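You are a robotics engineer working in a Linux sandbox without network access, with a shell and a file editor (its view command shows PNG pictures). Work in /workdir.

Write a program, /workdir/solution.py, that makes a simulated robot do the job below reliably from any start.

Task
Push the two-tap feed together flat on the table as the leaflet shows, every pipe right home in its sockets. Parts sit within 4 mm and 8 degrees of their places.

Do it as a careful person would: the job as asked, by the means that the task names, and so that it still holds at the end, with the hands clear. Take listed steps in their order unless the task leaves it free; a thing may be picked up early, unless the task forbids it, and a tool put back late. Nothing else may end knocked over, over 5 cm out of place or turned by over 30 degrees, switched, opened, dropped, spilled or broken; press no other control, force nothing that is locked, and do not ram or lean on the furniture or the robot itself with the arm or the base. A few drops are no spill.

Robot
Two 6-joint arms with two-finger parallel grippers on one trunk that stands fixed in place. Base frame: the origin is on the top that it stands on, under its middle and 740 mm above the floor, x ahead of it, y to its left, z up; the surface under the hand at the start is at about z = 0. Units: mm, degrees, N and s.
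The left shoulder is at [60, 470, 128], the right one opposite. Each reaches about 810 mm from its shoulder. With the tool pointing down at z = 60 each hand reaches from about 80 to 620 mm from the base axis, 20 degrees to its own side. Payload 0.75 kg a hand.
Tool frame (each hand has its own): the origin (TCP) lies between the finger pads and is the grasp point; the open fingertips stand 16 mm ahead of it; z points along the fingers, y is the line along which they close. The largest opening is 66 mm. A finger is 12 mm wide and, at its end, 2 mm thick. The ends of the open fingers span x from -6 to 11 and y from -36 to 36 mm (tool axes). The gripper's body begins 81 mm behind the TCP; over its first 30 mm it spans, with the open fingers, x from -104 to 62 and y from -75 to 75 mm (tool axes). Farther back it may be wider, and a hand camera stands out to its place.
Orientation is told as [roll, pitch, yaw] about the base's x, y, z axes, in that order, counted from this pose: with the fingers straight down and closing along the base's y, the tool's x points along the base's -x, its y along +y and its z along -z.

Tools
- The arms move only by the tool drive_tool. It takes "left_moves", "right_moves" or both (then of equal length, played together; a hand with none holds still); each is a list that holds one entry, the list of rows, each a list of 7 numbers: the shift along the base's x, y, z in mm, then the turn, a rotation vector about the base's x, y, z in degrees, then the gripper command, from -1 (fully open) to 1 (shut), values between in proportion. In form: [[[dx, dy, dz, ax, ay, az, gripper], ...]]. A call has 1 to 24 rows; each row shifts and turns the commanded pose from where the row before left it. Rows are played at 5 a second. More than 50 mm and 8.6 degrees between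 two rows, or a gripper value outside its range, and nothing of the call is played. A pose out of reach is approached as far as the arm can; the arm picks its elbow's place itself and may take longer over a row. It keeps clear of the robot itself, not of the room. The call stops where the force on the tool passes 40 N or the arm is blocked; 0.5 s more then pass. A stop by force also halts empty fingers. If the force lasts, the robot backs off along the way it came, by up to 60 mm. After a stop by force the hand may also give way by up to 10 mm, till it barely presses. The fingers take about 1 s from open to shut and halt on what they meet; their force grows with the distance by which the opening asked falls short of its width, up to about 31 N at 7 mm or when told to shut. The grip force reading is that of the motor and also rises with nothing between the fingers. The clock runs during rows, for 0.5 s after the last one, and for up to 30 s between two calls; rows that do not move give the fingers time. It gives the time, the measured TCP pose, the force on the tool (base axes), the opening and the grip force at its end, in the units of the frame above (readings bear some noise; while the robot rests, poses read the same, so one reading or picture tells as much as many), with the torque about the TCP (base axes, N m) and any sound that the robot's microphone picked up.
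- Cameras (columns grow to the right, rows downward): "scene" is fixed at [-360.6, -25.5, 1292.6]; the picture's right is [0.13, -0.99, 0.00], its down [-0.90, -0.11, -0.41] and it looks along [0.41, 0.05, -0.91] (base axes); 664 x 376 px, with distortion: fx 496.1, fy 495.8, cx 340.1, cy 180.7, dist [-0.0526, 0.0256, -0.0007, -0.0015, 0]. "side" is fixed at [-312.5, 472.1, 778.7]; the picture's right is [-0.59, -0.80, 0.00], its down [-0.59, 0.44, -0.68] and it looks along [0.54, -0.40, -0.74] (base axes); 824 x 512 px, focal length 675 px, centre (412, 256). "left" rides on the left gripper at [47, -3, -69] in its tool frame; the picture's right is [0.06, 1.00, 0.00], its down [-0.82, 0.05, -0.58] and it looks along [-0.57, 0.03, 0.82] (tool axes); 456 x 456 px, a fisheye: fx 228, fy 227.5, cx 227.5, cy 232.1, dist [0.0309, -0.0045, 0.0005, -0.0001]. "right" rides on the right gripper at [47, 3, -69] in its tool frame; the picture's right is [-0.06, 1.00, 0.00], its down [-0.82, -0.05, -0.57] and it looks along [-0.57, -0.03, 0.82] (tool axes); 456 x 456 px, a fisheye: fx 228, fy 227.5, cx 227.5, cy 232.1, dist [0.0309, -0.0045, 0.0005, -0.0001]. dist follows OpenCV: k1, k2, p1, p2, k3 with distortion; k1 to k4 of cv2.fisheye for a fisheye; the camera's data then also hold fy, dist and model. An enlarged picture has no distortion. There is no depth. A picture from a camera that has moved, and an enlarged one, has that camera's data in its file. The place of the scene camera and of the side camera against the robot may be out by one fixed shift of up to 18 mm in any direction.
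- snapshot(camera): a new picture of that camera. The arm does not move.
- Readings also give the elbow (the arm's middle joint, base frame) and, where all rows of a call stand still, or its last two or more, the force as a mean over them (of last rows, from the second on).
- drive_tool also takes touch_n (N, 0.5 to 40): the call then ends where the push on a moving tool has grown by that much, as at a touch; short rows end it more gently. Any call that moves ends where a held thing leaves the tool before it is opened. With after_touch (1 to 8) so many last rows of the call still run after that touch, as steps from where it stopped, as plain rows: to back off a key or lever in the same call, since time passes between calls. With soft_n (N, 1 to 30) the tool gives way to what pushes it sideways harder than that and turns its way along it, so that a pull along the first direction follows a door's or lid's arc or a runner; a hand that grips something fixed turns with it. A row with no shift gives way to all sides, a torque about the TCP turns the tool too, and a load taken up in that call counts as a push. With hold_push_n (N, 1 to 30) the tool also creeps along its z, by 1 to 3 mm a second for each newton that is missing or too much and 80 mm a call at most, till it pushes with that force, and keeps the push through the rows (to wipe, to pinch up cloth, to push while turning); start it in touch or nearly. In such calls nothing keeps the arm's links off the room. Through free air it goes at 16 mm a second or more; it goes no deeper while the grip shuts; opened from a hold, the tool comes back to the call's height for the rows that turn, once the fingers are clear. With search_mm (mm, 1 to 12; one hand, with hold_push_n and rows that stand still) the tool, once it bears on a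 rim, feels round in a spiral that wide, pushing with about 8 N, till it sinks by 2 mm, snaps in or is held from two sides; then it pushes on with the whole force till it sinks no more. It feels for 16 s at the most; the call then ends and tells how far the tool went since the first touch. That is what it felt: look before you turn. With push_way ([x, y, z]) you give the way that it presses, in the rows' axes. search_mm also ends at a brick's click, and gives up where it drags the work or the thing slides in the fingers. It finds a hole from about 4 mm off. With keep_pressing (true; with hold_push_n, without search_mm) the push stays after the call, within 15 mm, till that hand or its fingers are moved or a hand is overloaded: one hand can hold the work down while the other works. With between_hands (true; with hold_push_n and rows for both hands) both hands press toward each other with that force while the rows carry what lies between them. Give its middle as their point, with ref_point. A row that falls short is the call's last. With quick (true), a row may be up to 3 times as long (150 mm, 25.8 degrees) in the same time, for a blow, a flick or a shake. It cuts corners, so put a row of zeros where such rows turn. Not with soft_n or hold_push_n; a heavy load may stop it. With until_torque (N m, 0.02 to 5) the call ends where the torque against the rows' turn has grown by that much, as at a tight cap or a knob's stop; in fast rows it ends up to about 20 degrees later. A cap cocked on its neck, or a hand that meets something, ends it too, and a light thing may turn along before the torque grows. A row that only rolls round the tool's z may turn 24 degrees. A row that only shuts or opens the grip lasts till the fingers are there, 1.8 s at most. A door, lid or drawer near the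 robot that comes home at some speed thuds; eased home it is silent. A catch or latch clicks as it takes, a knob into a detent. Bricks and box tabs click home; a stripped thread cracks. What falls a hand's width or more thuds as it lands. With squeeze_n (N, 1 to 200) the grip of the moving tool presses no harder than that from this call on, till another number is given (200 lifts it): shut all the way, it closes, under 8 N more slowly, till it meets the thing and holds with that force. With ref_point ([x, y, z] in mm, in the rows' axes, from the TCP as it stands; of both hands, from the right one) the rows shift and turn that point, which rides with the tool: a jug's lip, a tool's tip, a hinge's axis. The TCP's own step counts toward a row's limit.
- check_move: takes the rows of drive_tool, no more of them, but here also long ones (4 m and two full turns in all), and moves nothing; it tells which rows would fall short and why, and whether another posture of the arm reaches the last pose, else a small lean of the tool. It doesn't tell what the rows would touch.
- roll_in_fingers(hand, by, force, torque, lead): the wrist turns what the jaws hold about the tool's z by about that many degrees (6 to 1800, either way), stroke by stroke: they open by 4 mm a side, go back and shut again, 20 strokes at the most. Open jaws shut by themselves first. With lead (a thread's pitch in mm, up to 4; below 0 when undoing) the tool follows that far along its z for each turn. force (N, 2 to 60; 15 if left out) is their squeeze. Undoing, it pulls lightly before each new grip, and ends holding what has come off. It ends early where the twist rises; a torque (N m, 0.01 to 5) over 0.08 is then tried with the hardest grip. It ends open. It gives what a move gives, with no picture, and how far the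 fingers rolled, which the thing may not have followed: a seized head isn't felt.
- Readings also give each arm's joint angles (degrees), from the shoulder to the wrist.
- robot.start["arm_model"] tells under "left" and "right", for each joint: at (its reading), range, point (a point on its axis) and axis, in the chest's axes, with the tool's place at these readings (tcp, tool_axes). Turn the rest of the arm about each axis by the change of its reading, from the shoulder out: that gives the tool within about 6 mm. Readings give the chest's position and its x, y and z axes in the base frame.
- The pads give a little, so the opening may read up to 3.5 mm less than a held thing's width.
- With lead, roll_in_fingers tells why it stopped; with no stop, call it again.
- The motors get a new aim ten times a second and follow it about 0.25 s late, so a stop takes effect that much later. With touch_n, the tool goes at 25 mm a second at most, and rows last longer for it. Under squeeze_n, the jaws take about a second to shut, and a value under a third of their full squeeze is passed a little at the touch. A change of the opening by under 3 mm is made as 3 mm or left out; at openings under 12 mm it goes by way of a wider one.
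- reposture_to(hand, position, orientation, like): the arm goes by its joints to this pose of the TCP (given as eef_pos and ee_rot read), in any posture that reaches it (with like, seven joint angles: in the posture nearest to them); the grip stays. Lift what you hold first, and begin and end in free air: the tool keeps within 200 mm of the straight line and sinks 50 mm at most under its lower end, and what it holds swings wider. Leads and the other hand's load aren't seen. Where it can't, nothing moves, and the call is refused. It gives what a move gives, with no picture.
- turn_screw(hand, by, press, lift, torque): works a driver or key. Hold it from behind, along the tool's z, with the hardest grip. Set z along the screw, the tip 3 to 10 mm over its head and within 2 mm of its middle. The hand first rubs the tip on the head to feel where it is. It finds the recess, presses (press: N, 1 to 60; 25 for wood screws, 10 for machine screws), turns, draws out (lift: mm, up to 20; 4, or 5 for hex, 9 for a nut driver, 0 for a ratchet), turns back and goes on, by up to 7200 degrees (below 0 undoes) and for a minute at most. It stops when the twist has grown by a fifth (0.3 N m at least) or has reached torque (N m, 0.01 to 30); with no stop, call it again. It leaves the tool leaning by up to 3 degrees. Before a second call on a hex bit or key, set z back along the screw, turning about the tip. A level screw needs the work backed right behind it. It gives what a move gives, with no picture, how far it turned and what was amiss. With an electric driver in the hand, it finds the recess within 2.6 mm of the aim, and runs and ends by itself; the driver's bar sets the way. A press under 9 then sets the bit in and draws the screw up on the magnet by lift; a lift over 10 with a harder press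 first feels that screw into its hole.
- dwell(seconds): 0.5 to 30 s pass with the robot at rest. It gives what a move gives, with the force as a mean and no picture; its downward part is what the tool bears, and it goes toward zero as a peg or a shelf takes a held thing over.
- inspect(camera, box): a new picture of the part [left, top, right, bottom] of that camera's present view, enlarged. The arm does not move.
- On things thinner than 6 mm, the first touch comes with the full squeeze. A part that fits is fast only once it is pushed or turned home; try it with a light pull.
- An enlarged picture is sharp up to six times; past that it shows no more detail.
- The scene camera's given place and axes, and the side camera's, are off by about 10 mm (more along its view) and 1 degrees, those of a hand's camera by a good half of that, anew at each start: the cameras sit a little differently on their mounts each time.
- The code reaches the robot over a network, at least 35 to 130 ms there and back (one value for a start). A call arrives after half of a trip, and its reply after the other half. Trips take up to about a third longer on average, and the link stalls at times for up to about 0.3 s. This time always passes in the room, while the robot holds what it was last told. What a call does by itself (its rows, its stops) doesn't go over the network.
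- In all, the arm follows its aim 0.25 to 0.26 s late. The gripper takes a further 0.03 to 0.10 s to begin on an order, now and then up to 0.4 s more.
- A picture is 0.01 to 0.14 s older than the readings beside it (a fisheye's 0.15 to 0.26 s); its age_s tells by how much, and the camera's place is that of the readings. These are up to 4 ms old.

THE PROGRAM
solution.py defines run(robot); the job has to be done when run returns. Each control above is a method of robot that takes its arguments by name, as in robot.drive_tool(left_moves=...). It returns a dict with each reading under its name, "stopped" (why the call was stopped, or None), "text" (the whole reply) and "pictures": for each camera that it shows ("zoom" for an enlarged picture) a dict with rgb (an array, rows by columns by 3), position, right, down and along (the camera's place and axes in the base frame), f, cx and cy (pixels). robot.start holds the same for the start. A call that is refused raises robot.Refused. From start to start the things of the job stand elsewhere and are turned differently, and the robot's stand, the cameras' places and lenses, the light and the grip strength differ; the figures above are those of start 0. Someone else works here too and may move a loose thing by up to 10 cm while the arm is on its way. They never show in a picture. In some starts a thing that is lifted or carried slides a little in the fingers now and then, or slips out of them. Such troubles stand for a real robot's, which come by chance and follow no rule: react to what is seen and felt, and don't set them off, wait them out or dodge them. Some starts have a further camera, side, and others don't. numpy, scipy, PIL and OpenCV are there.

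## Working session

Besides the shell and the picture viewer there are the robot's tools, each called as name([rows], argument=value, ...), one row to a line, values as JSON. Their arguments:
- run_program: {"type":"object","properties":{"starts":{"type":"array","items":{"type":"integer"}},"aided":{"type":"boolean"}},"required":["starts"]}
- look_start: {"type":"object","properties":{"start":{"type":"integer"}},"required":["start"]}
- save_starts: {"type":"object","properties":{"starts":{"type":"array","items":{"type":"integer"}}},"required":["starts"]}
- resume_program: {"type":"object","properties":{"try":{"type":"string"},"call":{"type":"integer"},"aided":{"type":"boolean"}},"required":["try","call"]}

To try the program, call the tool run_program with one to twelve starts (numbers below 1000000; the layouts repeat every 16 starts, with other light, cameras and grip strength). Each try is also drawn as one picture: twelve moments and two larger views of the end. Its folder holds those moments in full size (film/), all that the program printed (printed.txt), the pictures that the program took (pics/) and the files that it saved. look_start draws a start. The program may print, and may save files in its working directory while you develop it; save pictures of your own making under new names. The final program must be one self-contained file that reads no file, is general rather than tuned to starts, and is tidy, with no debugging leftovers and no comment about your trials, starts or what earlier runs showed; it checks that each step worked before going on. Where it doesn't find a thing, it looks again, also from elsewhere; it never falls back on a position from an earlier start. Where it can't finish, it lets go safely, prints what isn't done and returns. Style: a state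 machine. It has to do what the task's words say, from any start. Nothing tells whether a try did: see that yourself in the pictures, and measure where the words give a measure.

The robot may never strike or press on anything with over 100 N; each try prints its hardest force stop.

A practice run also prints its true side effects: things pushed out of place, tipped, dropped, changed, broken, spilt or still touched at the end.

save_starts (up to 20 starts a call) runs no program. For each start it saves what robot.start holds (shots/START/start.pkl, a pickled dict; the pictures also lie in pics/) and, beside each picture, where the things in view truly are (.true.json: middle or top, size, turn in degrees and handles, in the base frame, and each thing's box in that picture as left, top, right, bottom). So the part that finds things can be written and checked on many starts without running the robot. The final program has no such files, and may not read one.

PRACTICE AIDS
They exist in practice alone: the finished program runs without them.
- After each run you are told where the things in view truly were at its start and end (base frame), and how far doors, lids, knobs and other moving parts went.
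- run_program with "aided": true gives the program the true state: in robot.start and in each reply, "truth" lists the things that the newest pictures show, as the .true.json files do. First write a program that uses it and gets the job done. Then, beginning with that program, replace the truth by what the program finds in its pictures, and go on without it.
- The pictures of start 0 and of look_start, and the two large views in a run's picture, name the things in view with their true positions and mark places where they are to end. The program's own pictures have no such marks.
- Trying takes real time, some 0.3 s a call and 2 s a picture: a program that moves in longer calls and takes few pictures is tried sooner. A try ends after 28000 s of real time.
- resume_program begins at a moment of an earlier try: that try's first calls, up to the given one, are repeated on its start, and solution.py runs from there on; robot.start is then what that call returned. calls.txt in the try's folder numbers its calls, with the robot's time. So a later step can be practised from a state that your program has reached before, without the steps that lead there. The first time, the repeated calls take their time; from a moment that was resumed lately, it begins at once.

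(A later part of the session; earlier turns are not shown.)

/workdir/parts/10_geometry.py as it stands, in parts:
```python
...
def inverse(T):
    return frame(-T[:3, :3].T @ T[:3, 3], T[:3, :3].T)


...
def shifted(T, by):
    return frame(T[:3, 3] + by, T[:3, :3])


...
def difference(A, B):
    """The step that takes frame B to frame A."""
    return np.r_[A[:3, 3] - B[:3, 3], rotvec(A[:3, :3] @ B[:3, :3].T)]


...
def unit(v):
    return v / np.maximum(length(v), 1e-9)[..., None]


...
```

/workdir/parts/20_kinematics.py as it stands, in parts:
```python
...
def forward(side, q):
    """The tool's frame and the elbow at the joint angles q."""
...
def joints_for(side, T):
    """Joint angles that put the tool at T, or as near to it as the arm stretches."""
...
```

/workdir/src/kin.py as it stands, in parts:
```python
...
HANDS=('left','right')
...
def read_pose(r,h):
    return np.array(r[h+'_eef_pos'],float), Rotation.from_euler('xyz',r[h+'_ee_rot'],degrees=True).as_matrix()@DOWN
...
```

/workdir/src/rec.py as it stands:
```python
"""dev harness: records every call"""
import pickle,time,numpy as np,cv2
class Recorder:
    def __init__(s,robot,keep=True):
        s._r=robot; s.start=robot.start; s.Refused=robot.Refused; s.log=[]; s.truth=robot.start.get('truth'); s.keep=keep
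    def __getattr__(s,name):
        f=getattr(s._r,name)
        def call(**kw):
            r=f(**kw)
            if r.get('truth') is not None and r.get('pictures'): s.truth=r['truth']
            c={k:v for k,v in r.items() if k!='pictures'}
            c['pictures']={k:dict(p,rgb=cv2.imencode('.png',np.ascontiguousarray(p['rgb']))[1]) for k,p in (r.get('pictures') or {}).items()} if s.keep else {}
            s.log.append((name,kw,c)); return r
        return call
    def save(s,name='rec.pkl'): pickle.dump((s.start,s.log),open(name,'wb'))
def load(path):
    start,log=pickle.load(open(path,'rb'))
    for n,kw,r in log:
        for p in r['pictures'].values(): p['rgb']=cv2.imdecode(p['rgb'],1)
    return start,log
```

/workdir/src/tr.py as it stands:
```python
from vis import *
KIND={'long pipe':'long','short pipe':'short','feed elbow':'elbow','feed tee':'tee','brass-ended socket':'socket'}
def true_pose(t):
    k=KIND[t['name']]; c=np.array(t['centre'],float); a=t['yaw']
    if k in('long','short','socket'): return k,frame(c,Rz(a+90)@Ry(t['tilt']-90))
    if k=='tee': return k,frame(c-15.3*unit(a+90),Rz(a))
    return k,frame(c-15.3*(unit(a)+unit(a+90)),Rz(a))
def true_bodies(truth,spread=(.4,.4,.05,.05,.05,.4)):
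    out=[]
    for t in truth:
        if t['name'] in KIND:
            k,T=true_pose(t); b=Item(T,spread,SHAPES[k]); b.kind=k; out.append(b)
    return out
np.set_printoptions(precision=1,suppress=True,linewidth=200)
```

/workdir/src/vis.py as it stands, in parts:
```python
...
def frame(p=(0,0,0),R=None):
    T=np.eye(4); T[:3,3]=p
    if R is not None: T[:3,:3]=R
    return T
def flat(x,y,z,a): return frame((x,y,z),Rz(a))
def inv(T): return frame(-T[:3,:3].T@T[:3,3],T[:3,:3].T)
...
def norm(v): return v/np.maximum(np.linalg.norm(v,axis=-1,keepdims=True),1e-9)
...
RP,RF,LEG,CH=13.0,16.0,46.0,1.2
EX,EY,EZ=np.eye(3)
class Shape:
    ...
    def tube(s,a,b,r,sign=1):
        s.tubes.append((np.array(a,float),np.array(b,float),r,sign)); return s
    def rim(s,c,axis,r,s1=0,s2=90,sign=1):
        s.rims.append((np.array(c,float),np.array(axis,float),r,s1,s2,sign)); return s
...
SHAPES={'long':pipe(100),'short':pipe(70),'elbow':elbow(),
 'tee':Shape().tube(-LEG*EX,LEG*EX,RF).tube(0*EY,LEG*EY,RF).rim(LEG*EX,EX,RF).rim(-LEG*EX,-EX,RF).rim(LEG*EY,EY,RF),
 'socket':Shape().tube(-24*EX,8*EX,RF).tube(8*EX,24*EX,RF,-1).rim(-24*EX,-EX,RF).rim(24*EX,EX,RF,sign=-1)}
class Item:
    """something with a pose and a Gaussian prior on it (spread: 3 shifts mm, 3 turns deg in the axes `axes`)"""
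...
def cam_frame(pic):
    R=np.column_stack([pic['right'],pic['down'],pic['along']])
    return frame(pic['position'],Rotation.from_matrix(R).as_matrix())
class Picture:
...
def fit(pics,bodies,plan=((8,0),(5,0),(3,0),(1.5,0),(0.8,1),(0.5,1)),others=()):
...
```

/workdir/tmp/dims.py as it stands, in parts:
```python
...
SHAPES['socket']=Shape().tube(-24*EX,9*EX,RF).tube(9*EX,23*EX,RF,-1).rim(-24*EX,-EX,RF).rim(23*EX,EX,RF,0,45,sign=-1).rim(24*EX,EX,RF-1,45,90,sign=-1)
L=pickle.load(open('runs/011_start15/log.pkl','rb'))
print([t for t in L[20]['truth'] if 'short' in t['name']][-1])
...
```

View /workdir/tmp/a.png

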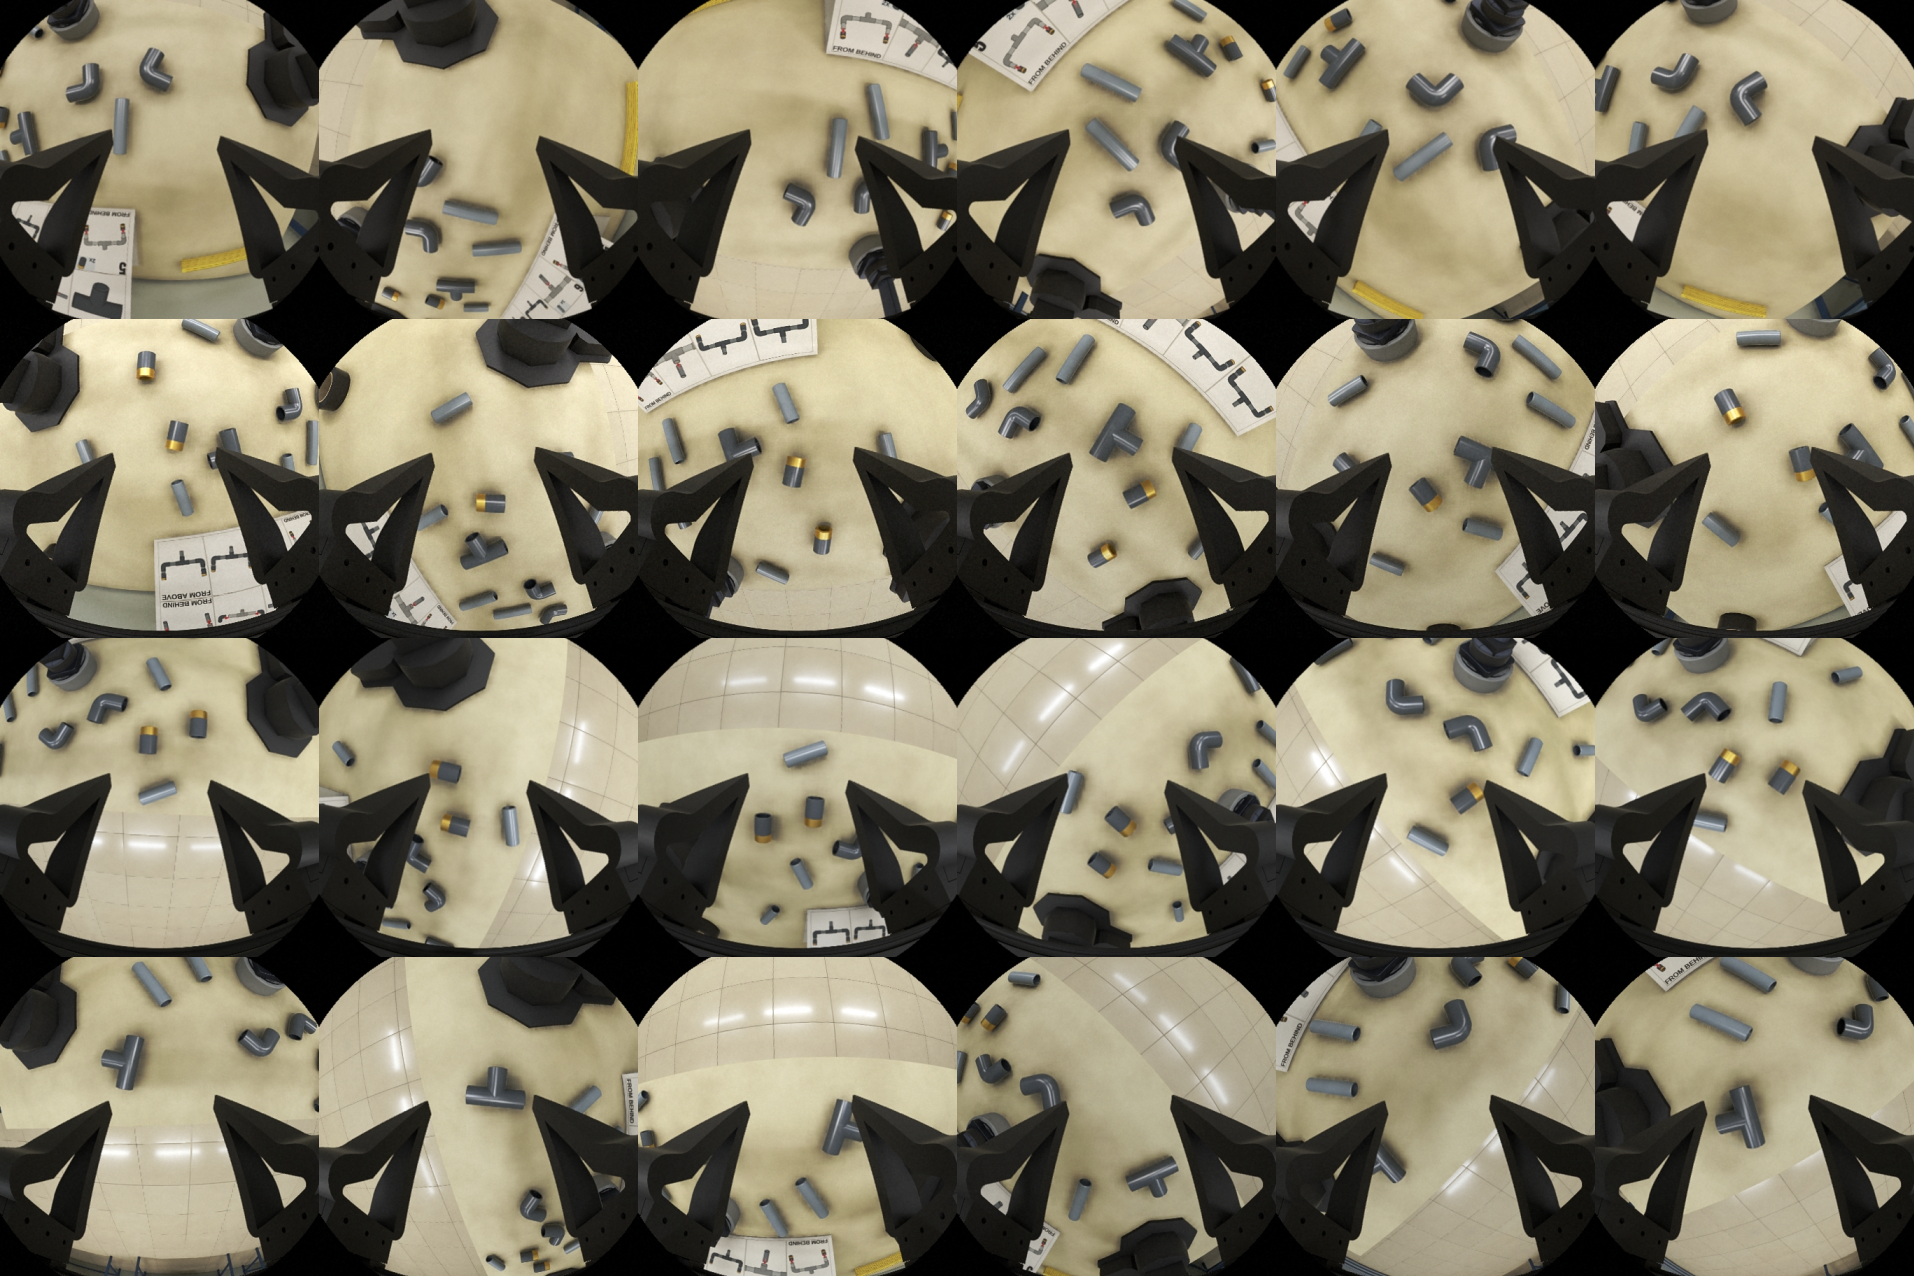

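```bash
cd /workdir; cat > tmp/kinerr.py <<'E'
import sys,pickle; sys.path.insert(0,'src')
import rec,vis,kin
from tr import *
import vis
G={}
for f in ('10_geometry','20_kinematics'): exec(open(f'/workdir/parts/{f}.py').read(),G)
np.set_printoptions(precision=1,suppress=True)
def elbow(bend,LEG):
    s=Shape().tube(bend*EX,LEG*EX,RF).tube(bend*EY,LEG*EY,RF).rim(LEG*EX,EX,RF).rim(LEG*EY,EY,RF)
    for a in np.arange(184.5,270,9):
        q=bend*(EX+EY+unit(a)); t=unit(a+90)*2.6
        s.tube(q-t,q+t,RF)
    return s
SHAPES['elbow']=elbow(16.5,47)
SHAPES['tee']=Shape().tube(-46*EX,46*EX,RF).tube(0*EY,47*EY,RF).rim(46*EX,EX,RF).rim(-46*EX,-EX,RF).rim(47*EY,EY,RF)
def corners(pics):
    light=np.max([p['rgb'].mean(2)/np.percentile(p['rgb'].mean(2),80) for p in pics],0).astype(np.float32)
    big=cv2.resize(light,None,fx=4,fy=4,interpolation=cv2.INTER_CUBIC)
    v,u=(np.mgrid[:1824,:1824]+.5)/4-.5; out=[]
    for s in (-1,1):
        m=(big<.58)&(np.abs(u-227.5-s*90)<55)&(np.abs(v-215)<55)
        sc=np.where(m,-v-s*.5*u,-1e9); i=np.argmax(sc); out.append((u.flat[i],v.flat[i]))
    return np.array(out)
def ray(p,uv):
    xy=cv2.fisheye.undistortPoints(uv[None].astype(float),np.array([[p['f'],0,p['cx']],[0,p['fy'],p['cy']],[0,0,1]]),np.array(p['dist']))[0]
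    return norm(np.c_[xy,np.ones(len(xy))])
out=[]
for s in (0,5,11,4):
    st,log=rec.load(f'runs/013_start{s}/rec.pkl')
    T={}
    for n,kw,r in log:
        for t in r.get('truth') or []: T[(t['name'],tuple(t['centre']))]=t
    for h in HANDS:
        R=[r for n,kw,r in log if n=='snapshot' and kw['camera']==h]
        pics=[r['pictures'][h] for r in R]
        M=inv(frame(*read_pose(R[0],h)))@cam_frame(pics[0])
        c=corners(pics); d=ray(pics[0],c)@M[:3,:3].T
        A=np.c_[d[1],-d[0]]; t=np.linalg.lstsq(A,np.array([0,66,0.]),rcond=None)[0]
        mid=(t[0]*d[1]+t[1]*d[0])/2
        print(s,h,'M',M[:3,3],'corner',c.ravel(),'tip',M[:3,3]+mid,'res',A@t-[0,66,0], np.abs(corners(pics[:3])-c).max())
        for r,p in zip(R,pics):
            eye=Item(cam_frame(p),(8,8,8,3,3,3)); pic=Picture(p,eye)
            B=true_bodies(T.values(),(.4,.4,.05,.05,.05,.4))
            for b in B:
                if b.kind=='short': b.prior[5,5]=.01
            fit([pic],B,((22,0),(18,0),(12,0),(8,0),(5,0),(3,0),(1.5,0),(1,1),(.7,1)))
            good=sum(b.seen>25 and b.agree>.7 for b in B)
            out.append(dict(s=s,h=h,read=frame(*read_pose(r,h)),eye=eye.T,M=M,mid=mid,good=good,cov=eye.cov,all=sum(b.seen>10 for b in B)))
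pickle.dump(out,open('tmp/kinerr.pkl','wb'))
E
python3 tmp/kinerr.py
cat > tmp/k2.py <<'E'
import sys,pickle
for f in ('10_geometry','20_kinematics'): exec(open(f'/workdir/parts/{f}.py').read())
np.set_printoptions(precision=1,suppress=True,linewidth=200)
D=pickle.load(open('tmp/kinerr.pkl','rb'))
tip=np.mean([d['M'][:3,3]+d['mid'] for d in D],0); print(tip); tip[1]=0
for d in D:
    if d['s'] not in (0,4) or d['good']<2: continue
    side=1 if d['h']=='left' else -1
    M=d['M'].copy(); M[:3,3]=tip-d['mid']
    T=d['eye']@inverse(M); q=joints_for(side,d['read'])
    e=difference(T,d['read'])
    print(d['s'],d['h'][0],d['good'],d['all'],q.round(0),'err',e,'tool',e[3:]@T[:3,:3],'dq',joints_for(side,T)-q)
E
python3 tmp/k2.py
```

```text
Traceback (most recent call last):
  File "/workdir/tmp/kinerr.py", line 36, in <module>
    M=inv(frame(*read_pose(R[0],h)))@cam_frame(pics[0])
                 ~~~~~~~~~^^^^^^^^
  File "/workdir/src/kin.py", line 19, in read_pose
    return np.array(r[h+'_eef_pos'],float), Rotation.from_euler('xyz',r[h+'_ee_rot'],degrees=True).as_matrix()@DOWN
                    ~^^^^^^^^^^^^^^
KeyError: 'left_eef_pos'
Traceback (most recent call last):
  File "/workdir/tmp/k2.py", line 4, in <module>
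    D=pickle.load(open('tmp/kinerr.pkl','rb'))
                  ~~~~^^^^^^^^^^^^^^^^^^^^^^^
FileNotFoundError: [Errno 2] No such file or directory: 'tmp/kinerr.pkl'
```

```bash
cd /workdir; sed -i 's/M=inv(frame(\*read_pose(R\[0\],h)))@cam_frame(pics\[0\])/M=inv(frame(*read_pose(st,h)))@cam_frame(st["pictures"][h])/; s/read=frame(\*read_pose(r,h))/read=cam_frame(p)@inv(M)/' tmp/kinerr.py; python3 tmp/kinerr.py; python3 tmp/k2.py; python3 -c "
import sys; sys.path.insert(0,'src')
import rec
st,log=rec.load('runs/013_start0/rec.pkl'); print({k:v for k,v in log[1][2].items() if k not in ('pictures','truth')}); print(log[0][2]['text'])"
```

```text
0 left M [ 47.2  -2.3 -68.5] corner [149.9 193.6 295.1 200.4] tip [ 3.  -1.7 22. ] res [ 0.4 -0.   0.2] 0.75
0 right M [ 46.8   3.  -67.4] corner [163.9 189.4 316.9 182.9] tip [ 9.1  6.6 20.5] res [-0.2 -0.  -0.1] 0.25
5 left M [ 46.9  -3.2 -68.4] corner [153.9 180.1 319.1 191.6] tip [12.9  3.2 12.3] res [-0.5 -0.  -0.2] 0.0
5 right M [ 44.9   2.2 -64.3] corner [150.9 200.1 289.4 192.4] tip [-1.  -4.3 30.9] res [ 0. -0.  0.] 32.75
11 left M [ 47.3  -3.4 -68.7] corner [158.6 184.9 314.4 194.4] tip [ 9.7  3.2 16.8] res [-0.2 -0.  -0.1] 0.25
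11 right M [ 47.2   2.2 -67.7] corner [160.1 191.1 309.1 182.6] tip [ 8.4  2.9 22.7] res [ 0.3 -0.   0.1] 0.25
4 left M [ 47.6  -3.3 -68.6] corner [156.1 193.1 301.1 202.9] tip [ 3.2  0.2 21.8] res [-0.8 -0.  -0.4] 0.0
4 right M [ 47.4   2.8 -67.2] corner [154.4 205.4 307.6 196.9] tip [ 4.3  1.6 17.5] res [ 0.2 -0.   0.1] 0.5
[ 6.2  1.5 20.6]
0 l 3 7 [49.  1. 94. 15. 98. 49.] err [-1.8 -0.3 10.  -1.8  2.1 -0.3] tool [1.6 2.1 0.9] dq [-1.1 -0.2 -1.2  2.5  1.8 -1.2]
0 l 2 7 [  68.   -8.  111.  -10.   55. -158.] err [-1.8  2.4  6.4 -0.6  1.9  0.1] tool [-1.7 -0.8 -0.8] dq [-1.  -0.7 -0.7  2.8  1.4 -1.9]
0 l 4 9 [ 56.  -1. 106.  24.  70.  99.] err [-0.5  0.6 10.4 -1.6  2.   0.1] tool [-0.4  2.5 -0.3] dq [-1.3 -0.6 -0.6  2.6  1.7 -1.3]
0 l 3 9 [ 77.  -8. 128.   1.  60. -13.] err [-1.7  4.4  6.6 -0.1  1.6  0.8] tool [ 1.6 -0.1 -0.8] dq [-1.  -1.4  0.   1.8  1.6 -1. ]
0 l 2 3 [ 94.  -7. 131. -27.  62. -71.] err [-0.4  5.7  4.8  0.5  1.9  1. ] tool [ 0.9 -1.9 -0.7] dq [-1.2 -1.4 -0.2  2.5  1.2 -2.1]
0 l 2 5 [  49.   -5.  126.    0.   61. -131.] err [ 0.9 -0.9  6.6 -1.1  1.4  0.7] tool [-1.1 -1.5 -0.6] dq [-1.3 -0.4 -1.   2.   1.5 -1.6]
0 l 2 5 [  57.   12.  104.    1.   66. -104.] err [ 2.5  1.7  7.2 -1.2  1.8  0.7] tool [-0.6 -2.1 -0.6] dq [-1.6 -0.6 -0.6  2.3  1.2 -1.8]
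0 l 2 9 [ 57.  12. 104.   1.  65. -33.] err [-0.4  4.3  7.  -1.1  1.4  0.7] tool [ 1.4 -1.1 -0.7] dq [-1.2 -1.3  0.4  1.9  0.8 -1.3]
0 r 3 7 [49.  1. 94. 15. 99. 50.] err [-2.5  7.2  2.2  0.8 -2.8  1.4] tool [-0.3 -2.8 -1.6] dq [ 2.  -0.7 -0.2 -1.5 -1.7  0.4]
0 r 5 9 [ 61.  -4. 104.  -6. 104. -19.] err [-2.7  7.3  2.7  1.  -1.9  2.3] tool [ 2.5 -1.2 -1.5] dq [ 2.2 -0.4 -0.5 -1.2 -0.9  0.2]
0 r 5 7 [  72.  -12.  113.  -24.   75. -102.] err [-3.9  8.5  6.9  0.5 -2.   3.1] tool [ 1.7  2.1 -2.5] dq [ 2.1 -0.3 -0.5 -1.8 -0.5 -0.5]
0 r 5 9 [  69.   -8.  111.  -11.   56. -156.] err [-4.5  8.2  8.1  0.7 -2.9  2.6] tool [-0.6  2.5 -3. ] dq [ 2.1 -0.3 -0.5 -2.7 -0.8  0.3]
0 r 5 7 [ 56.  -2. 106.  24.  70.  99.] err [-1.1  6.3  3.8  0.9 -3.2  1.2] tool [-2.2 -1.3 -2.3] dq [ 1.8 -0.5 -0.4 -2.1 -1.8  0.4]
0 r 4 6 [ 47. -15. 120.  24.  81.  73.] err [-0.9  5.2  2.4  0.8 -3.2  1.3] tool [-1.6 -2.4 -2.1] dq [ 2.3 -1.  -0.2 -1.7 -2.   0.7]
0 r 4 6 [ 63.  -6. 121.  -0.  65.  93.] err [-4.1  8.5  4.4  1.  -2.6  2.7] tool [-2.2 -1.7 -2.7] dq [ 2.6 -0.6 -0.2 -2.1 -1.3  0.9]
0 r 2 6 [ 66.  -5. 128.  24.  42. 120.] err [-2.2  5.8  4.8  1.  -3.4  1.9] tool [-2.5 -0.2 -3.2] dq [ 2.2 -0.7 -0.3 -3.5 -1.8  1.7]
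0 r 3 5 [ 75.   4. 114.  -1.  62. 106.] err [-6.   9.9  3.3  1.3 -2.3  2.8] tool [-2.3 -1.3 -2.8] dq [ 2.5  0.  -0.7 -2.2 -1.1  0.7]
0 r 2 6 [ 67.   6. 110.   1.  63.  37.] err [-5.2  6.8  4.1  1.1 -2.4  2.6] tool [ 0.2 -2.6 -2.7] dq [ 2.1 -0.7  0.1 -2.  -1.3  0.4]
0 r 3 9 [ 76.  -8. 128.   1.  61. -14.] err [-4.   5.3  3.7  1.4 -2.2  2.8] tool [ 2.2 -1.4 -2.8] dq [ 2.3 -0.8  0.  -2.1 -1.1  0.6]
0 r 3 4 [ 95.  -7. 130. -27.  64. -71.] err [-8.   8.3  4.4  1.  -1.1  3.8] tool [ 2.5  1.2 -3. ] dq [ 2.4 -0.2 -0.4 -1.6 -0.5 -0.3]
0 r 2 5 [  50.   -5.  125.   -1.   63. -130.] err [ 1.5  5.5  4.1  0.6 -2.4  2.7] tool [ 0.5  2.5 -2.6] dq [ 1.5 -0.8 -0.1 -1.7 -1.1 -0.3]
0 r 3 6 [  57.   12.  102.    0.   68. -103.] err [ 1.1  5.5  4.   0.9 -2.2  2.6] tool [ 1.6  1.9 -2.6] dq [ 1.  -0.6 -0.  -1.6 -1.3 -0.9]
0 r 5 9 [ 57.  12. 103.   2.  66. -34.] err [-2.1  4.   3.9  0.8 -2.5  2.6] tool [ 2.5 -0.8 -2.6] dq [ 1.4 -1.1  0.8 -1.8 -1.7 -0.4]
0 r 2 6 [ 56.  13. 104.  21.  77.  48.] err [-2.   5.3  0.9  1.2 -2.7  1.7] tool [-0.4 -2.7 -2.1] dq [ 1.6 -0.9  0.3 -1.5 -2.1 -0.1]
4 l 6 9 [49.  1. 94. 15. 99. 49.] err [-1.3 -1.1  9.4 -2.   1.1 -0.7] tool [1.7 1.1 1.3] dq [-0.8 -0.5 -0.9  1.9  1.  -1.4]
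4 l 3 9 [ 61.  -3. 105.  -6. 103. -18.] err [-2.9  0.3  6.6 -1.4  2.  -0.4] tool [ 1.8 -1.   1.3] dq [-0.8 -0.8 -0.6  1.7  1.  -1.8]
4 l 4 7 [  72.  -12.  113.  -24.   74. -102.] err [-2.8  1.4  6.5 -0.1  1.4 -0.5] tool [-0.3 -1.4  0.5] dq [-0.5 -0.7 -1.   1.7  1.3 -2. ]
4 l 3 10 [  69.   -8.  111.  -10.   56. -157.] err [ 0.   1.1  6.8 -0.6  1.2 -0.5] tool [-1.3 -0.3 -0. ] dq [-1.  -0.6 -0.8  2.2  1.  -2.2]
4 l 5 8 [ 56.  -2. 106.  24.  70.  99.] err [ 0.  -1.6 10.5 -1.5  0.6 -0.5] tool [0.3 1.6 0.7] dq [-0.6 -0.5 -1.   1.4  1.1 -1.1]
4 l 3 8 [ 48. -15. 120.  24.  81.  73.] err [-1.  -2.7 10.6 -1.9  0.6 -0.2] tool [1.1 1.5 0.7] dq [-0.6 -0.7 -1.   1.6  1.2 -0.8]
4 l 2 5 [ 63.  -6. 121.  -1.  65.  93.] err [-5.3 -2.5  7.2 -0.7  0.9 -0.3] tool [0.2 1.1 0.3] dq [ 0.4 -0.8 -0.7  1.2  1.2 -0.4]
4 l 2 7 [ 66.  -5. 128.  24.  42. 120.] err [ 1.4 -0.3  8.9 -1.2  0.5  0.1] tool [-0.   1.3 -0.2] dq [-0.8 -1.2 -0.3  1.3  1.  -1.1]
4 l 2 6 [ 76.   4. 113.  -1.  63. 106.] err [-4.3 -1.3  6.1 -0.6  1.3 -0.2] tool [-0.1  1.4  0.2] dq [-0.1 -0.7 -0.4  1.5  0.8 -0.9]
4 l 3 10 [ 77.  -7. 128.   1.  61. -13.] err [-2.8  3.8  6.4 -0.7  1.2  0.1] tool [ 1.2 -0.7 -0.1] dq [-0.6 -1.7  0.5  1.5  0.9 -1.2]
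4 l 3 7 [ 95.  -7. 130. -27.  63. -71.] err [-1.7  3.   5.1  1.   1.4  0.3] tool [ 1.  -1.3  0.2] dq [-0.6 -0.7 -0.8  2.   1.7 -2.2]
4 l 3 7 [  50.   -5.  125.   -0.   62. -130.] err [ 2.3  0.5  6.4 -1.7  1.2  0.1] tool [-1.7 -1.2 -0. ] dq [-1.8 -0.7 -0.6  2.2  0.9 -2.7]
4 l 3 7 [ 57.  12. 103.   1.  66. -34.] err [-0.4  3.4  7.6 -1.1  1.2 -0.1] tool [ 1.2 -1.1  0.1] dq [-1.1 -1.3  0.3  1.7  0.8 -1.8]
4 r 3 5 [48.  1. 94. 15. 99. 49.] err [ 0.6  4.9  1.5 -2.7 -3.3  0.4] tool [ 2.6 -3.3  0.6] dq [ 2.7  0.7 -1.8 -3.6  0.4  2.8]
4 r 6 9 [ 62.  -4. 105.  -7. 103. -18.] err [ 1.6  4.8  5.5 -0.7 -4.3  1.2] tool [ 4.4 -0.1  0.8] dq [ 2.6 -0.2 -0.9 -3.3  0.   2.3]
4 r 5 8 [  68.   -8.  111.  -10.   56. -157.] err [ 0.6  7.4  7.1 -0.3 -2.   1.3] tool [-1.1  1.1 -1.8] dq [ 1.2  0.7 -1.8 -2.1  0.7  0.3]
4 r 4 7 [ 56.  -2. 106.  24.  70.  99.] err [ 0.2  4.6  1.  -2.2 -2.6  0.8] tool [-0.2 -3.3 -1. ] dq [ 2.1  0.9 -2.2 -3.9  0.7  2.7]
4 r 3 5 [ 48. -15. 120.  24.  81.  73.] err [ 1.8  4.   1.9 -2.9 -2.7  0.9] tool [ 1.4 -3.8 -0.4] dq [ 3.   1.  -2.3 -3.8  0.5  3.5]
4 r 3 4 [ 66.  -5. 128.  24.  42. 120.] err [-1.7  4.9  2.6 -1.4 -2.5  1.7] tool [-1.1 -2.2 -2.3] dq [ 2.2  0.5 -1.8 -4.8  0.8  3.6]
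4 r 2 4 [ 76.   4. 114.  -1.  62. 106.] err [-1.9  8.6  2.2 -1.3 -3.   1.5] tool [-0.4 -3.3 -1.5] dq [ 2.5  1.5 -2.3 -3.6  1.5  2.6]
4 r 5 9 [ 77.  -8. 128.   1.  60. -14.] err [ 0.7  2.4  3.1  0.3 -3.8  1.5] tool [ 3.8 -0.3 -1.5] dq [ 2.6 -0.6 -0.  -4.2 -0.5  3.1]
4 r 2 5 [ 95.  -7. 130. -27.  63. -71.] err [-0.4  9.2  6.8  1.4 -1.9  2.3] tool [ 2.3  1.9 -1.5] dq [ 1.3 -0.1 -0.8 -2.4 -0.2  0.4]
4 r 3 4 [  49.   -5.  125.   -0.   62. -131.] err [ 8.   4.8  6.1 -1.1 -2.   1.8] tool [-1.1  2.  -1.7] dq [ 0.9  0.7 -2.1 -2.5  0.9  0.4]
4 r 3 8 [  57.   12.  103.    1.   67. -103.] err [ 4.3  2.9  3.1 -0.1 -2.6  1.3] tool [ 0.8  2.5 -1.2] dq [ 0.8 -0.2 -0.3 -2.4 -0.7  0.5]
4 r 3 6 [ 57.  12. 103.   1.  66. -34.] err [ 0.9  0.5  2.7 -0.3 -3.9  1.3] tool [ 3.9  0.4 -1.3] dq [ 1.7 -1.1  1.1 -3.8 -1.7  2.1]
4 r 2 4 [ 56.  14. 104.  21.  77.  49.] err [-0.3  2.1 -0.4 -2.1 -3.2  1.5] tool [ 2.5 -3.2 -0.5] dq [ 2.1  0.2 -1.1 -3.6  0.1  2.6]
{'stopped': None, 'text': 'taken', 'taken': ''}
t: 2.2
left_eef_pos: [233.4, 198.1, 213.5]
left_ee_rot: [0.3, 19.6, 0.4]
left_contact_force: [4.2, -5.2, 0.5]
left_mean force: [3.55, -4.31, 0.78]
left_moment: [-0.08, -0.15, 0.02]
left_grip_width: 66.0
left_grip_force: 0.0
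left_joint angles: [48.6, 0.9, 0.0, 93.9, 14.6, 98.3, 49.4]
left_elbow: [103.1, 421.8, 426.9]
right_eef_pos: [230.2, -199.7, 216.9]
right_ee_rot: [-0.3, 20.3, -0.4]
right_contact_force: [4.8, 5.9, 2.3]
right_mean force: [3.81, 4.02, 1.92]
right_moment: [-0.14, 0.03, 0.09]
right_grip_width: 66.0
right_grip_force: 0.1
right_joint angles: [48.5, 0.6, 0.0, 93.8, 15.2, 99.2, 49.4]
right_elbow: [102.2, -422.8, 427.1]
left joints allow a turn about the tool's z of: [220.0, -120.0]
right joints allow a turn about the tool's z of: [120.0, -220.0]
chest position: [0.1, 0.2, 128.2]
chest axes: [[1.0, 0.0, 0.0], [0.0, 1.0, 0.0], [0.0, 0.0, 1.0]]
```

```bash
cd /workdir; cat > tmp/k3.py <<'E'
src=open('tmp/kinerr.py').read(); exec(src[:src.index('out=[]\nfor s in (0,5')])
np.set_printoptions(precision=2)
L=pickle.load(open('runs/011_start15/log.pkl','rb'))
def corners1(p,w):
    light=(p['rgb'].mean(2)/np.percentile(p['rgb'].mean(2),80)).astype(np.float32)
    big=cv2.resize(light,None,fx=4,fy=4,interpolation=cv2.INTER_CUBIC)
    v,u=(np.mgrid[:1824,:1824]+.5)/4-.5; out=[]
    for s in (-1,1):
        m=(big<.58)&((u-228.5)*s>0)&(np.abs(u-228)<140)&(np.abs(v-215)<45)
        sc=np.where(m,-v-s*.5*u,-1e9); i=np.argmax(sc); out.append((u.flat[i],v.flat[i]))
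    return np.array(out)
W=[];X=[]
for e in L[:5]:
    p=e['pic']; M=inv(frame(*read_pose(e['r'],'left')))@cam_frame(p); c=corners1(p,0); d=ray(p,c)@M[:3,:3].T
    x=d[:,1]/np.hypot(d[:,0],d[:,2]); W.append(e['r']['left_grip_width']); X.append(x[1]-x[0]); print(W[-1],c.ravel(),x,np.degrees(np.arctan2(d[:,0],d[:,2])),M[:3,3])
a,b=np.polyfit(X,W,1); print('range',a,'offset',-b, np.polyval((a,b),X)-W)
E
python3 tmp/k3.py
```

```text
66.0 [147.12 194.38 307.38 202.88] [-0.34  0.39] [-26.32 -26.35] [ 47.37  -2.22 -68.11]
52.9 [161.88 194.62 293.12 201.38] [-0.27  0.32] [-26.3  -26.23] [ 47.36  -2.04 -68.34]
40.0 [176.88 194.88 278.12 200.62] [-0.2   0.25] [-26.28 -26.39] [ 47.76  -2.09 -68.27]
25.9 [193.88 195.62 261.12 199.38] [-0.12  0.18] [-26.24 -26.3 ] [ 47.64  -1.99 -68.35]
13.0 [209.88 196.12 245.12 198.38] [-0.05  0.1 ] [-26.22 -26.32] [ 47.64  -2.09 -68.35]
range 92.31703989806616 offset 1.3924965733569163 [-0.14  0.08  0.13  0.05 -0.12]
```

```bash
cd /workdir; cat > tmp/k2.py <<'E'
import sys,pickle
for f in ('10_geometry','20_kinematics'): exec(open(f'/workdir/parts/{f}.py').read())
from scipy.optimize import least_squares
np.set_printoptions(precision=1,suppress=True,linewidth=200)
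D=pickle.load(open('tmp/kinerr.pkl','rb'))
for s in (0,5,11,4):
  for h,side in (('left',1),('right',-1)):
    E=[d for d in D if d['s']==s and d['h']==h and d['good']>=2]
    if len(E)<4: print(s,h,'few',len(E)); continue
    M=E[0]['M'].copy(); M[:3,3]=np.array([5.5,0,16])-E[0]['mid']*67.4/66
    def res(x,mode):
        out=[]
        for d in E:
            q=joints_for(side,d['read']); T=d['eye']@inverse(M)
            P=forward(side,q+x[:6])[0]
            if mode>=1: P=shifted(P,x[6:9])
            if mode>=2: P=P@frame((0,0,0),rot(x[9:12]))
            if mode>=3: P=P@frame(x[12:15])
            out.append(difference(T,P)*[1,1,1,3,3,3])
        return np.r_[np.ravel(out),x*.05]
    for mode in (0,1,2,3):
        r=least_squares(res,np.zeros(15),args=(mode,)); print(s,h,len(E),mode,r.x,'rms',r.fun[:-15].reshape(-1,6).std(0)/[1,1,1,3,3,3], 'mean',r.fun[:-15].reshape(-1,6).mean(0)[:3])
E
python3 tmp/k2.py
```

```text
0 left 8 0 [-1.1 -0.3  0.2  2.2  0.3 -1.4  0.   0.   0.   0.   0.   0.   0.   0.   0. ] rms [2.  1.7 0.7 0.2 0.3 0.1] mean [ 0.3  0.  -0.1]
0 left 8 1 [-0.3 -0.6  0.2  2.3  0.5 -0.7  4.5  1.5 -1.6  0.   0.   0.   0.   0.   0. ] rms [1.6 1.7 0.7 0.1 0.3 0.1] mean [ 0.  0. -0.]
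0 left 8 2 [-0.5 -0.5  0.2  2.3  0.5 -0.4  3.9  1.  -1.4 -0.2  0.1  0.4  0.   0.   0. ] rms [1.7 1.7 0.7 0.2 0.2 0.1] mean [ 0.  0. -0.]
0 left 8 3 [-0.8 -0.4  0.3  2.4  0.2 -0.7  1.6  0.3 -1.5 -0.2  0.1  0.5  2.9  0.6 -1.3] rms [0.4 0.3 0.2 0.2 0.1 0.1] mean [ 0.  0. -0.]
0 right 16 0 [ 1.7 -0.1  0.5 -1.6 -2.3 -0.3  0.   0.   0.   0.   0.   0.   0.   0.   0. ] rms [2.3 2.3 0.8 0.3 0.3 0.1] mean [-0.5  0.2 -0.1]
0 right 16 1 [ 0.2 -0.3  0.5 -1.7 -2.1 -1.7 -8.7  4.9 -1.3  0.   0.   0.   0.   0.   0. ] rms [1.9 1.9 0.9 0.1 0.1 0.1] mean [-0.  0. -0.]
0 right 16 2 [ 0.2 -0.3  0.5 -1.7 -2.1 -0.8 -8.5  4.8 -1.4 -0.  -0.  -0.8  0.   0.   0. ] rms [1.9 1.9 0.9 0.1 0.1 0.1] mean [-0.  0. -0.]
0 right 16 3 [ 0.3 -0.1  0.4 -1.8 -2.4 -0.8 -8.2  3.6 -1.3 -0.1 -0.  -0.8  2.7  1.1 -0.4] rms [0.5 0.6 0.6 0.1 0.1 0.1] mean [-0.  0. -0.]
5 left 13 0 [-0.5 -0.4  0.4  1.4  0.1  3.3  0.   0.   0.   0.   0.   0.   0.   0.   0. ] rms [2.4 1.6 1.1 0.2 0.4 0.1] mean [-0.1 -0.  -0. ]
5 left 13 1 [-0.7 -0.4  0.4  1.3  0.   3.1 -1.3 -0.8  0.1  0.   0.   0.   0.   0.   0. ] rms [2.4 1.7 1.1 0.1 0.4 0.1] mean [-0. -0.  0.]
5 left 13 2 [-0.5 -0.4  0.4  1.3  0.1  1.7 -0.4 -0.2 -0.2  0.2 -0.2 -1.6  0.   0.   0. ] rms [2.4 1.7 1.1 0.1 0.3 0.1] mean [-0. -0. -0.]
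5 left 13 3 [-0.5 -0.   0.1  1.3 -0.1  1.6 -1.5  1.2  0.3  0.2 -0.1 -1.6  3.   0.2  0.2] rms [0.7 0.5 0.7 0.1 0.3 0.1] mean [-0.  0.  0.]
5 right 16 0 [-0.4 -0.2  0.4  1.8 -0.5 -0.6  0.   0.   0.   0.   0.   0.   0.   0.   0. ] rms [1.8 1.6 1.  0.2 0.2 0.1] mean [-0.1  0.   0. ]
5 right 16 1 [-0.5 -0.2  0.5  1.8 -0.6 -0.7 -0.9  0.6  0.4  0.   0.   0.   0.   0.   0. ] rms [1.8 1.6 1.  0.2 0.2 0.1] mean [-0.  0.  0.]
5 right 16 2 [-0.5 -0.2  0.4  1.8 -0.5 -0.3 -0.5  0.3 -0.  -0.1 -0.3 -0.3  0.   0.   0. ] rms [1.8 1.6 1.  0.1 0.1 0.1] mean [-0.  0. -0.]
5 right 16 3 [-0.6  0.1  0.3  1.8 -0.8 -0.4 -1.3 -0.6  2.4 -0.  -0.2 -0.4  2.4 -0.1  1.2] rms [0.5 0.5 0.5 0.1 0.1 0.1] mean [-0. -0.  0.]
11 left 15 0 [ 0.1  0.1 -0.4 -0.1  0.4  3.9  0.   0.   0.   0.   0.   0.   0.   0.   0. ] rms [2.  1.8 1.  0.6 0.6 0.2] mean [-0.1 -0.1 -0. ]
11 left 15 1 [-0.3 -0.1 -0.3 -0.1  0.4  3.5 -2.1 -1.8 -0.4  0.   0.   0.   0.   0.   0. ] rms [2.1 1.8 1.  0.6 0.6 0.2] mean [-0. -0. -0.]
11 left 15 2 [ 0.2 -0.1 -0.2 -0.3  0.2  2.   0.2 -0.7  0.1  0.6  0.7 -2.   0.   0.   0. ] rms [2.  1.8 1.  0.1 0.2 0.1] mean [ 0. -0.  0.]
11 left 15 3 [ 0.2  0.3 -0.4 -0.3 -0.   2.1 -0.2  1.2  0.9  0.6  0.8 -2.1  2.9 -0.2  0.3] rms [0.5 0.3 0.6 0.1 0.2 0.1] mean [-0.  0.  0.]
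11 right 13 0 [ 1.4  0.5 -0.5 -2.4 -0.2  2.7  0.   0.   0.   0.   0.   0.   0.   0.   0. ] rms [2.4 2.2 0.7 0.2 0.3 0.1] mean [-0.   0.2 -0.3]
11 right 13 1 [ 1.1 -0.4 -0.4 -2.5  0.5  2.5 -0.   3.3 -5.   0.   0.   0.   0.   0.   0. ] rms [1.9 2.1 0.8 0.2 0.3 0.2] mean [-0.  0. -0.]
11 right 13 2 [ 0.9 -0.4 -0.3 -2.4  0.4  1.1 -1.4  4.1 -4.4  0.3  0.2  1.1  0.   0.   0. ] rms [1.9 2.1 0.8 0.1 0.1 0.1] mean [-0.  0. -0.]
11 right 13 3 [ 0.6  0.1 -0.4 -2.4 -0.1  1.  -3.1  2.6 -2.2  0.4  0.3  1.   2.9  0.   0.9] rms [0.5 0.4 0.3 0.1 0.1 0. ] mean [-0.  0. -0.]
4 left 13 0 [-0.7 -0.4  0.2  1.7 -0.  -1.6  0.   0.   0.   0.   0.   0.   0.   0.   0. ] rms [2.  2.1 1.  0.2 0.1 0.1] mean [-0.  -0.  -0.1]
4 left 13 1 [-0.7 -0.5  0.   1.7  0.2 -1.7 -0.4 -0.3 -1.3  0.   0.   0.   0.   0.   0. ] rms [2.  2.1 1.  0.2 0.1 0.1] mean [-0. -0. -0.]
4 left 13 2 [-0.7 -0.5 -0.   1.7  0.2 -0.8 -0.3 -0.2 -1.4  0.  -0.1  0.8  0.   0.   0. ] rms [2.  2.1 0.9 0.2 0.1 0.1] mean [-0. -0. -0.]
4 left 13 3 [-0.8 -0.1 -0.1  1.7 -0.1 -0.9 -1.3  1.2 -1.2 -0.  -0.   0.8  3.4 -0.4 -0.9] rms [0.4 0.4 0.5 0.2 0.1 0.1] mean [-0.  0. -0.]
4 right 13 0 [ 1.9  0.8 -0.6 -3.2 -0.8  1.8  0.   0.   0.   0.   0.   0.   0.   0.   0. ] rms [2.8 2.8 1.1 0.6 0.5 0.1] mean [-0.1  0.2 -0.1]
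4 right 13 1 [ 1.4  0.2 -0.1 -3.3 -0.6  1.4 -1.3  3.6 -1.2  0.   0.   0.   0.   0.   0. ] rms [2.6 2.8 1.3 0.6 0.5 0.1] mean [-0.  0. -0.]
4 right 13 2 [ 0.8  0.2 -0.2 -3.1 -0.5  0.4 -4.2  5.  -1.6  0.7 -0.6  0.4  0.   0.   0. ] rms [2.5 2.6 1.2 0.2 0.2 0.1] mean [-0.  0. -0.]
4 right 13 3 [ 1.   0.5 -0.2 -3.2 -0.9  0.4 -3.5  3.6 -2.1  0.7 -0.5  0.6  4.   1.  -1.4] rms [0.6 0.9 0.9 0.2 0.2 0.1] mean [-0.  0. -0.]
```

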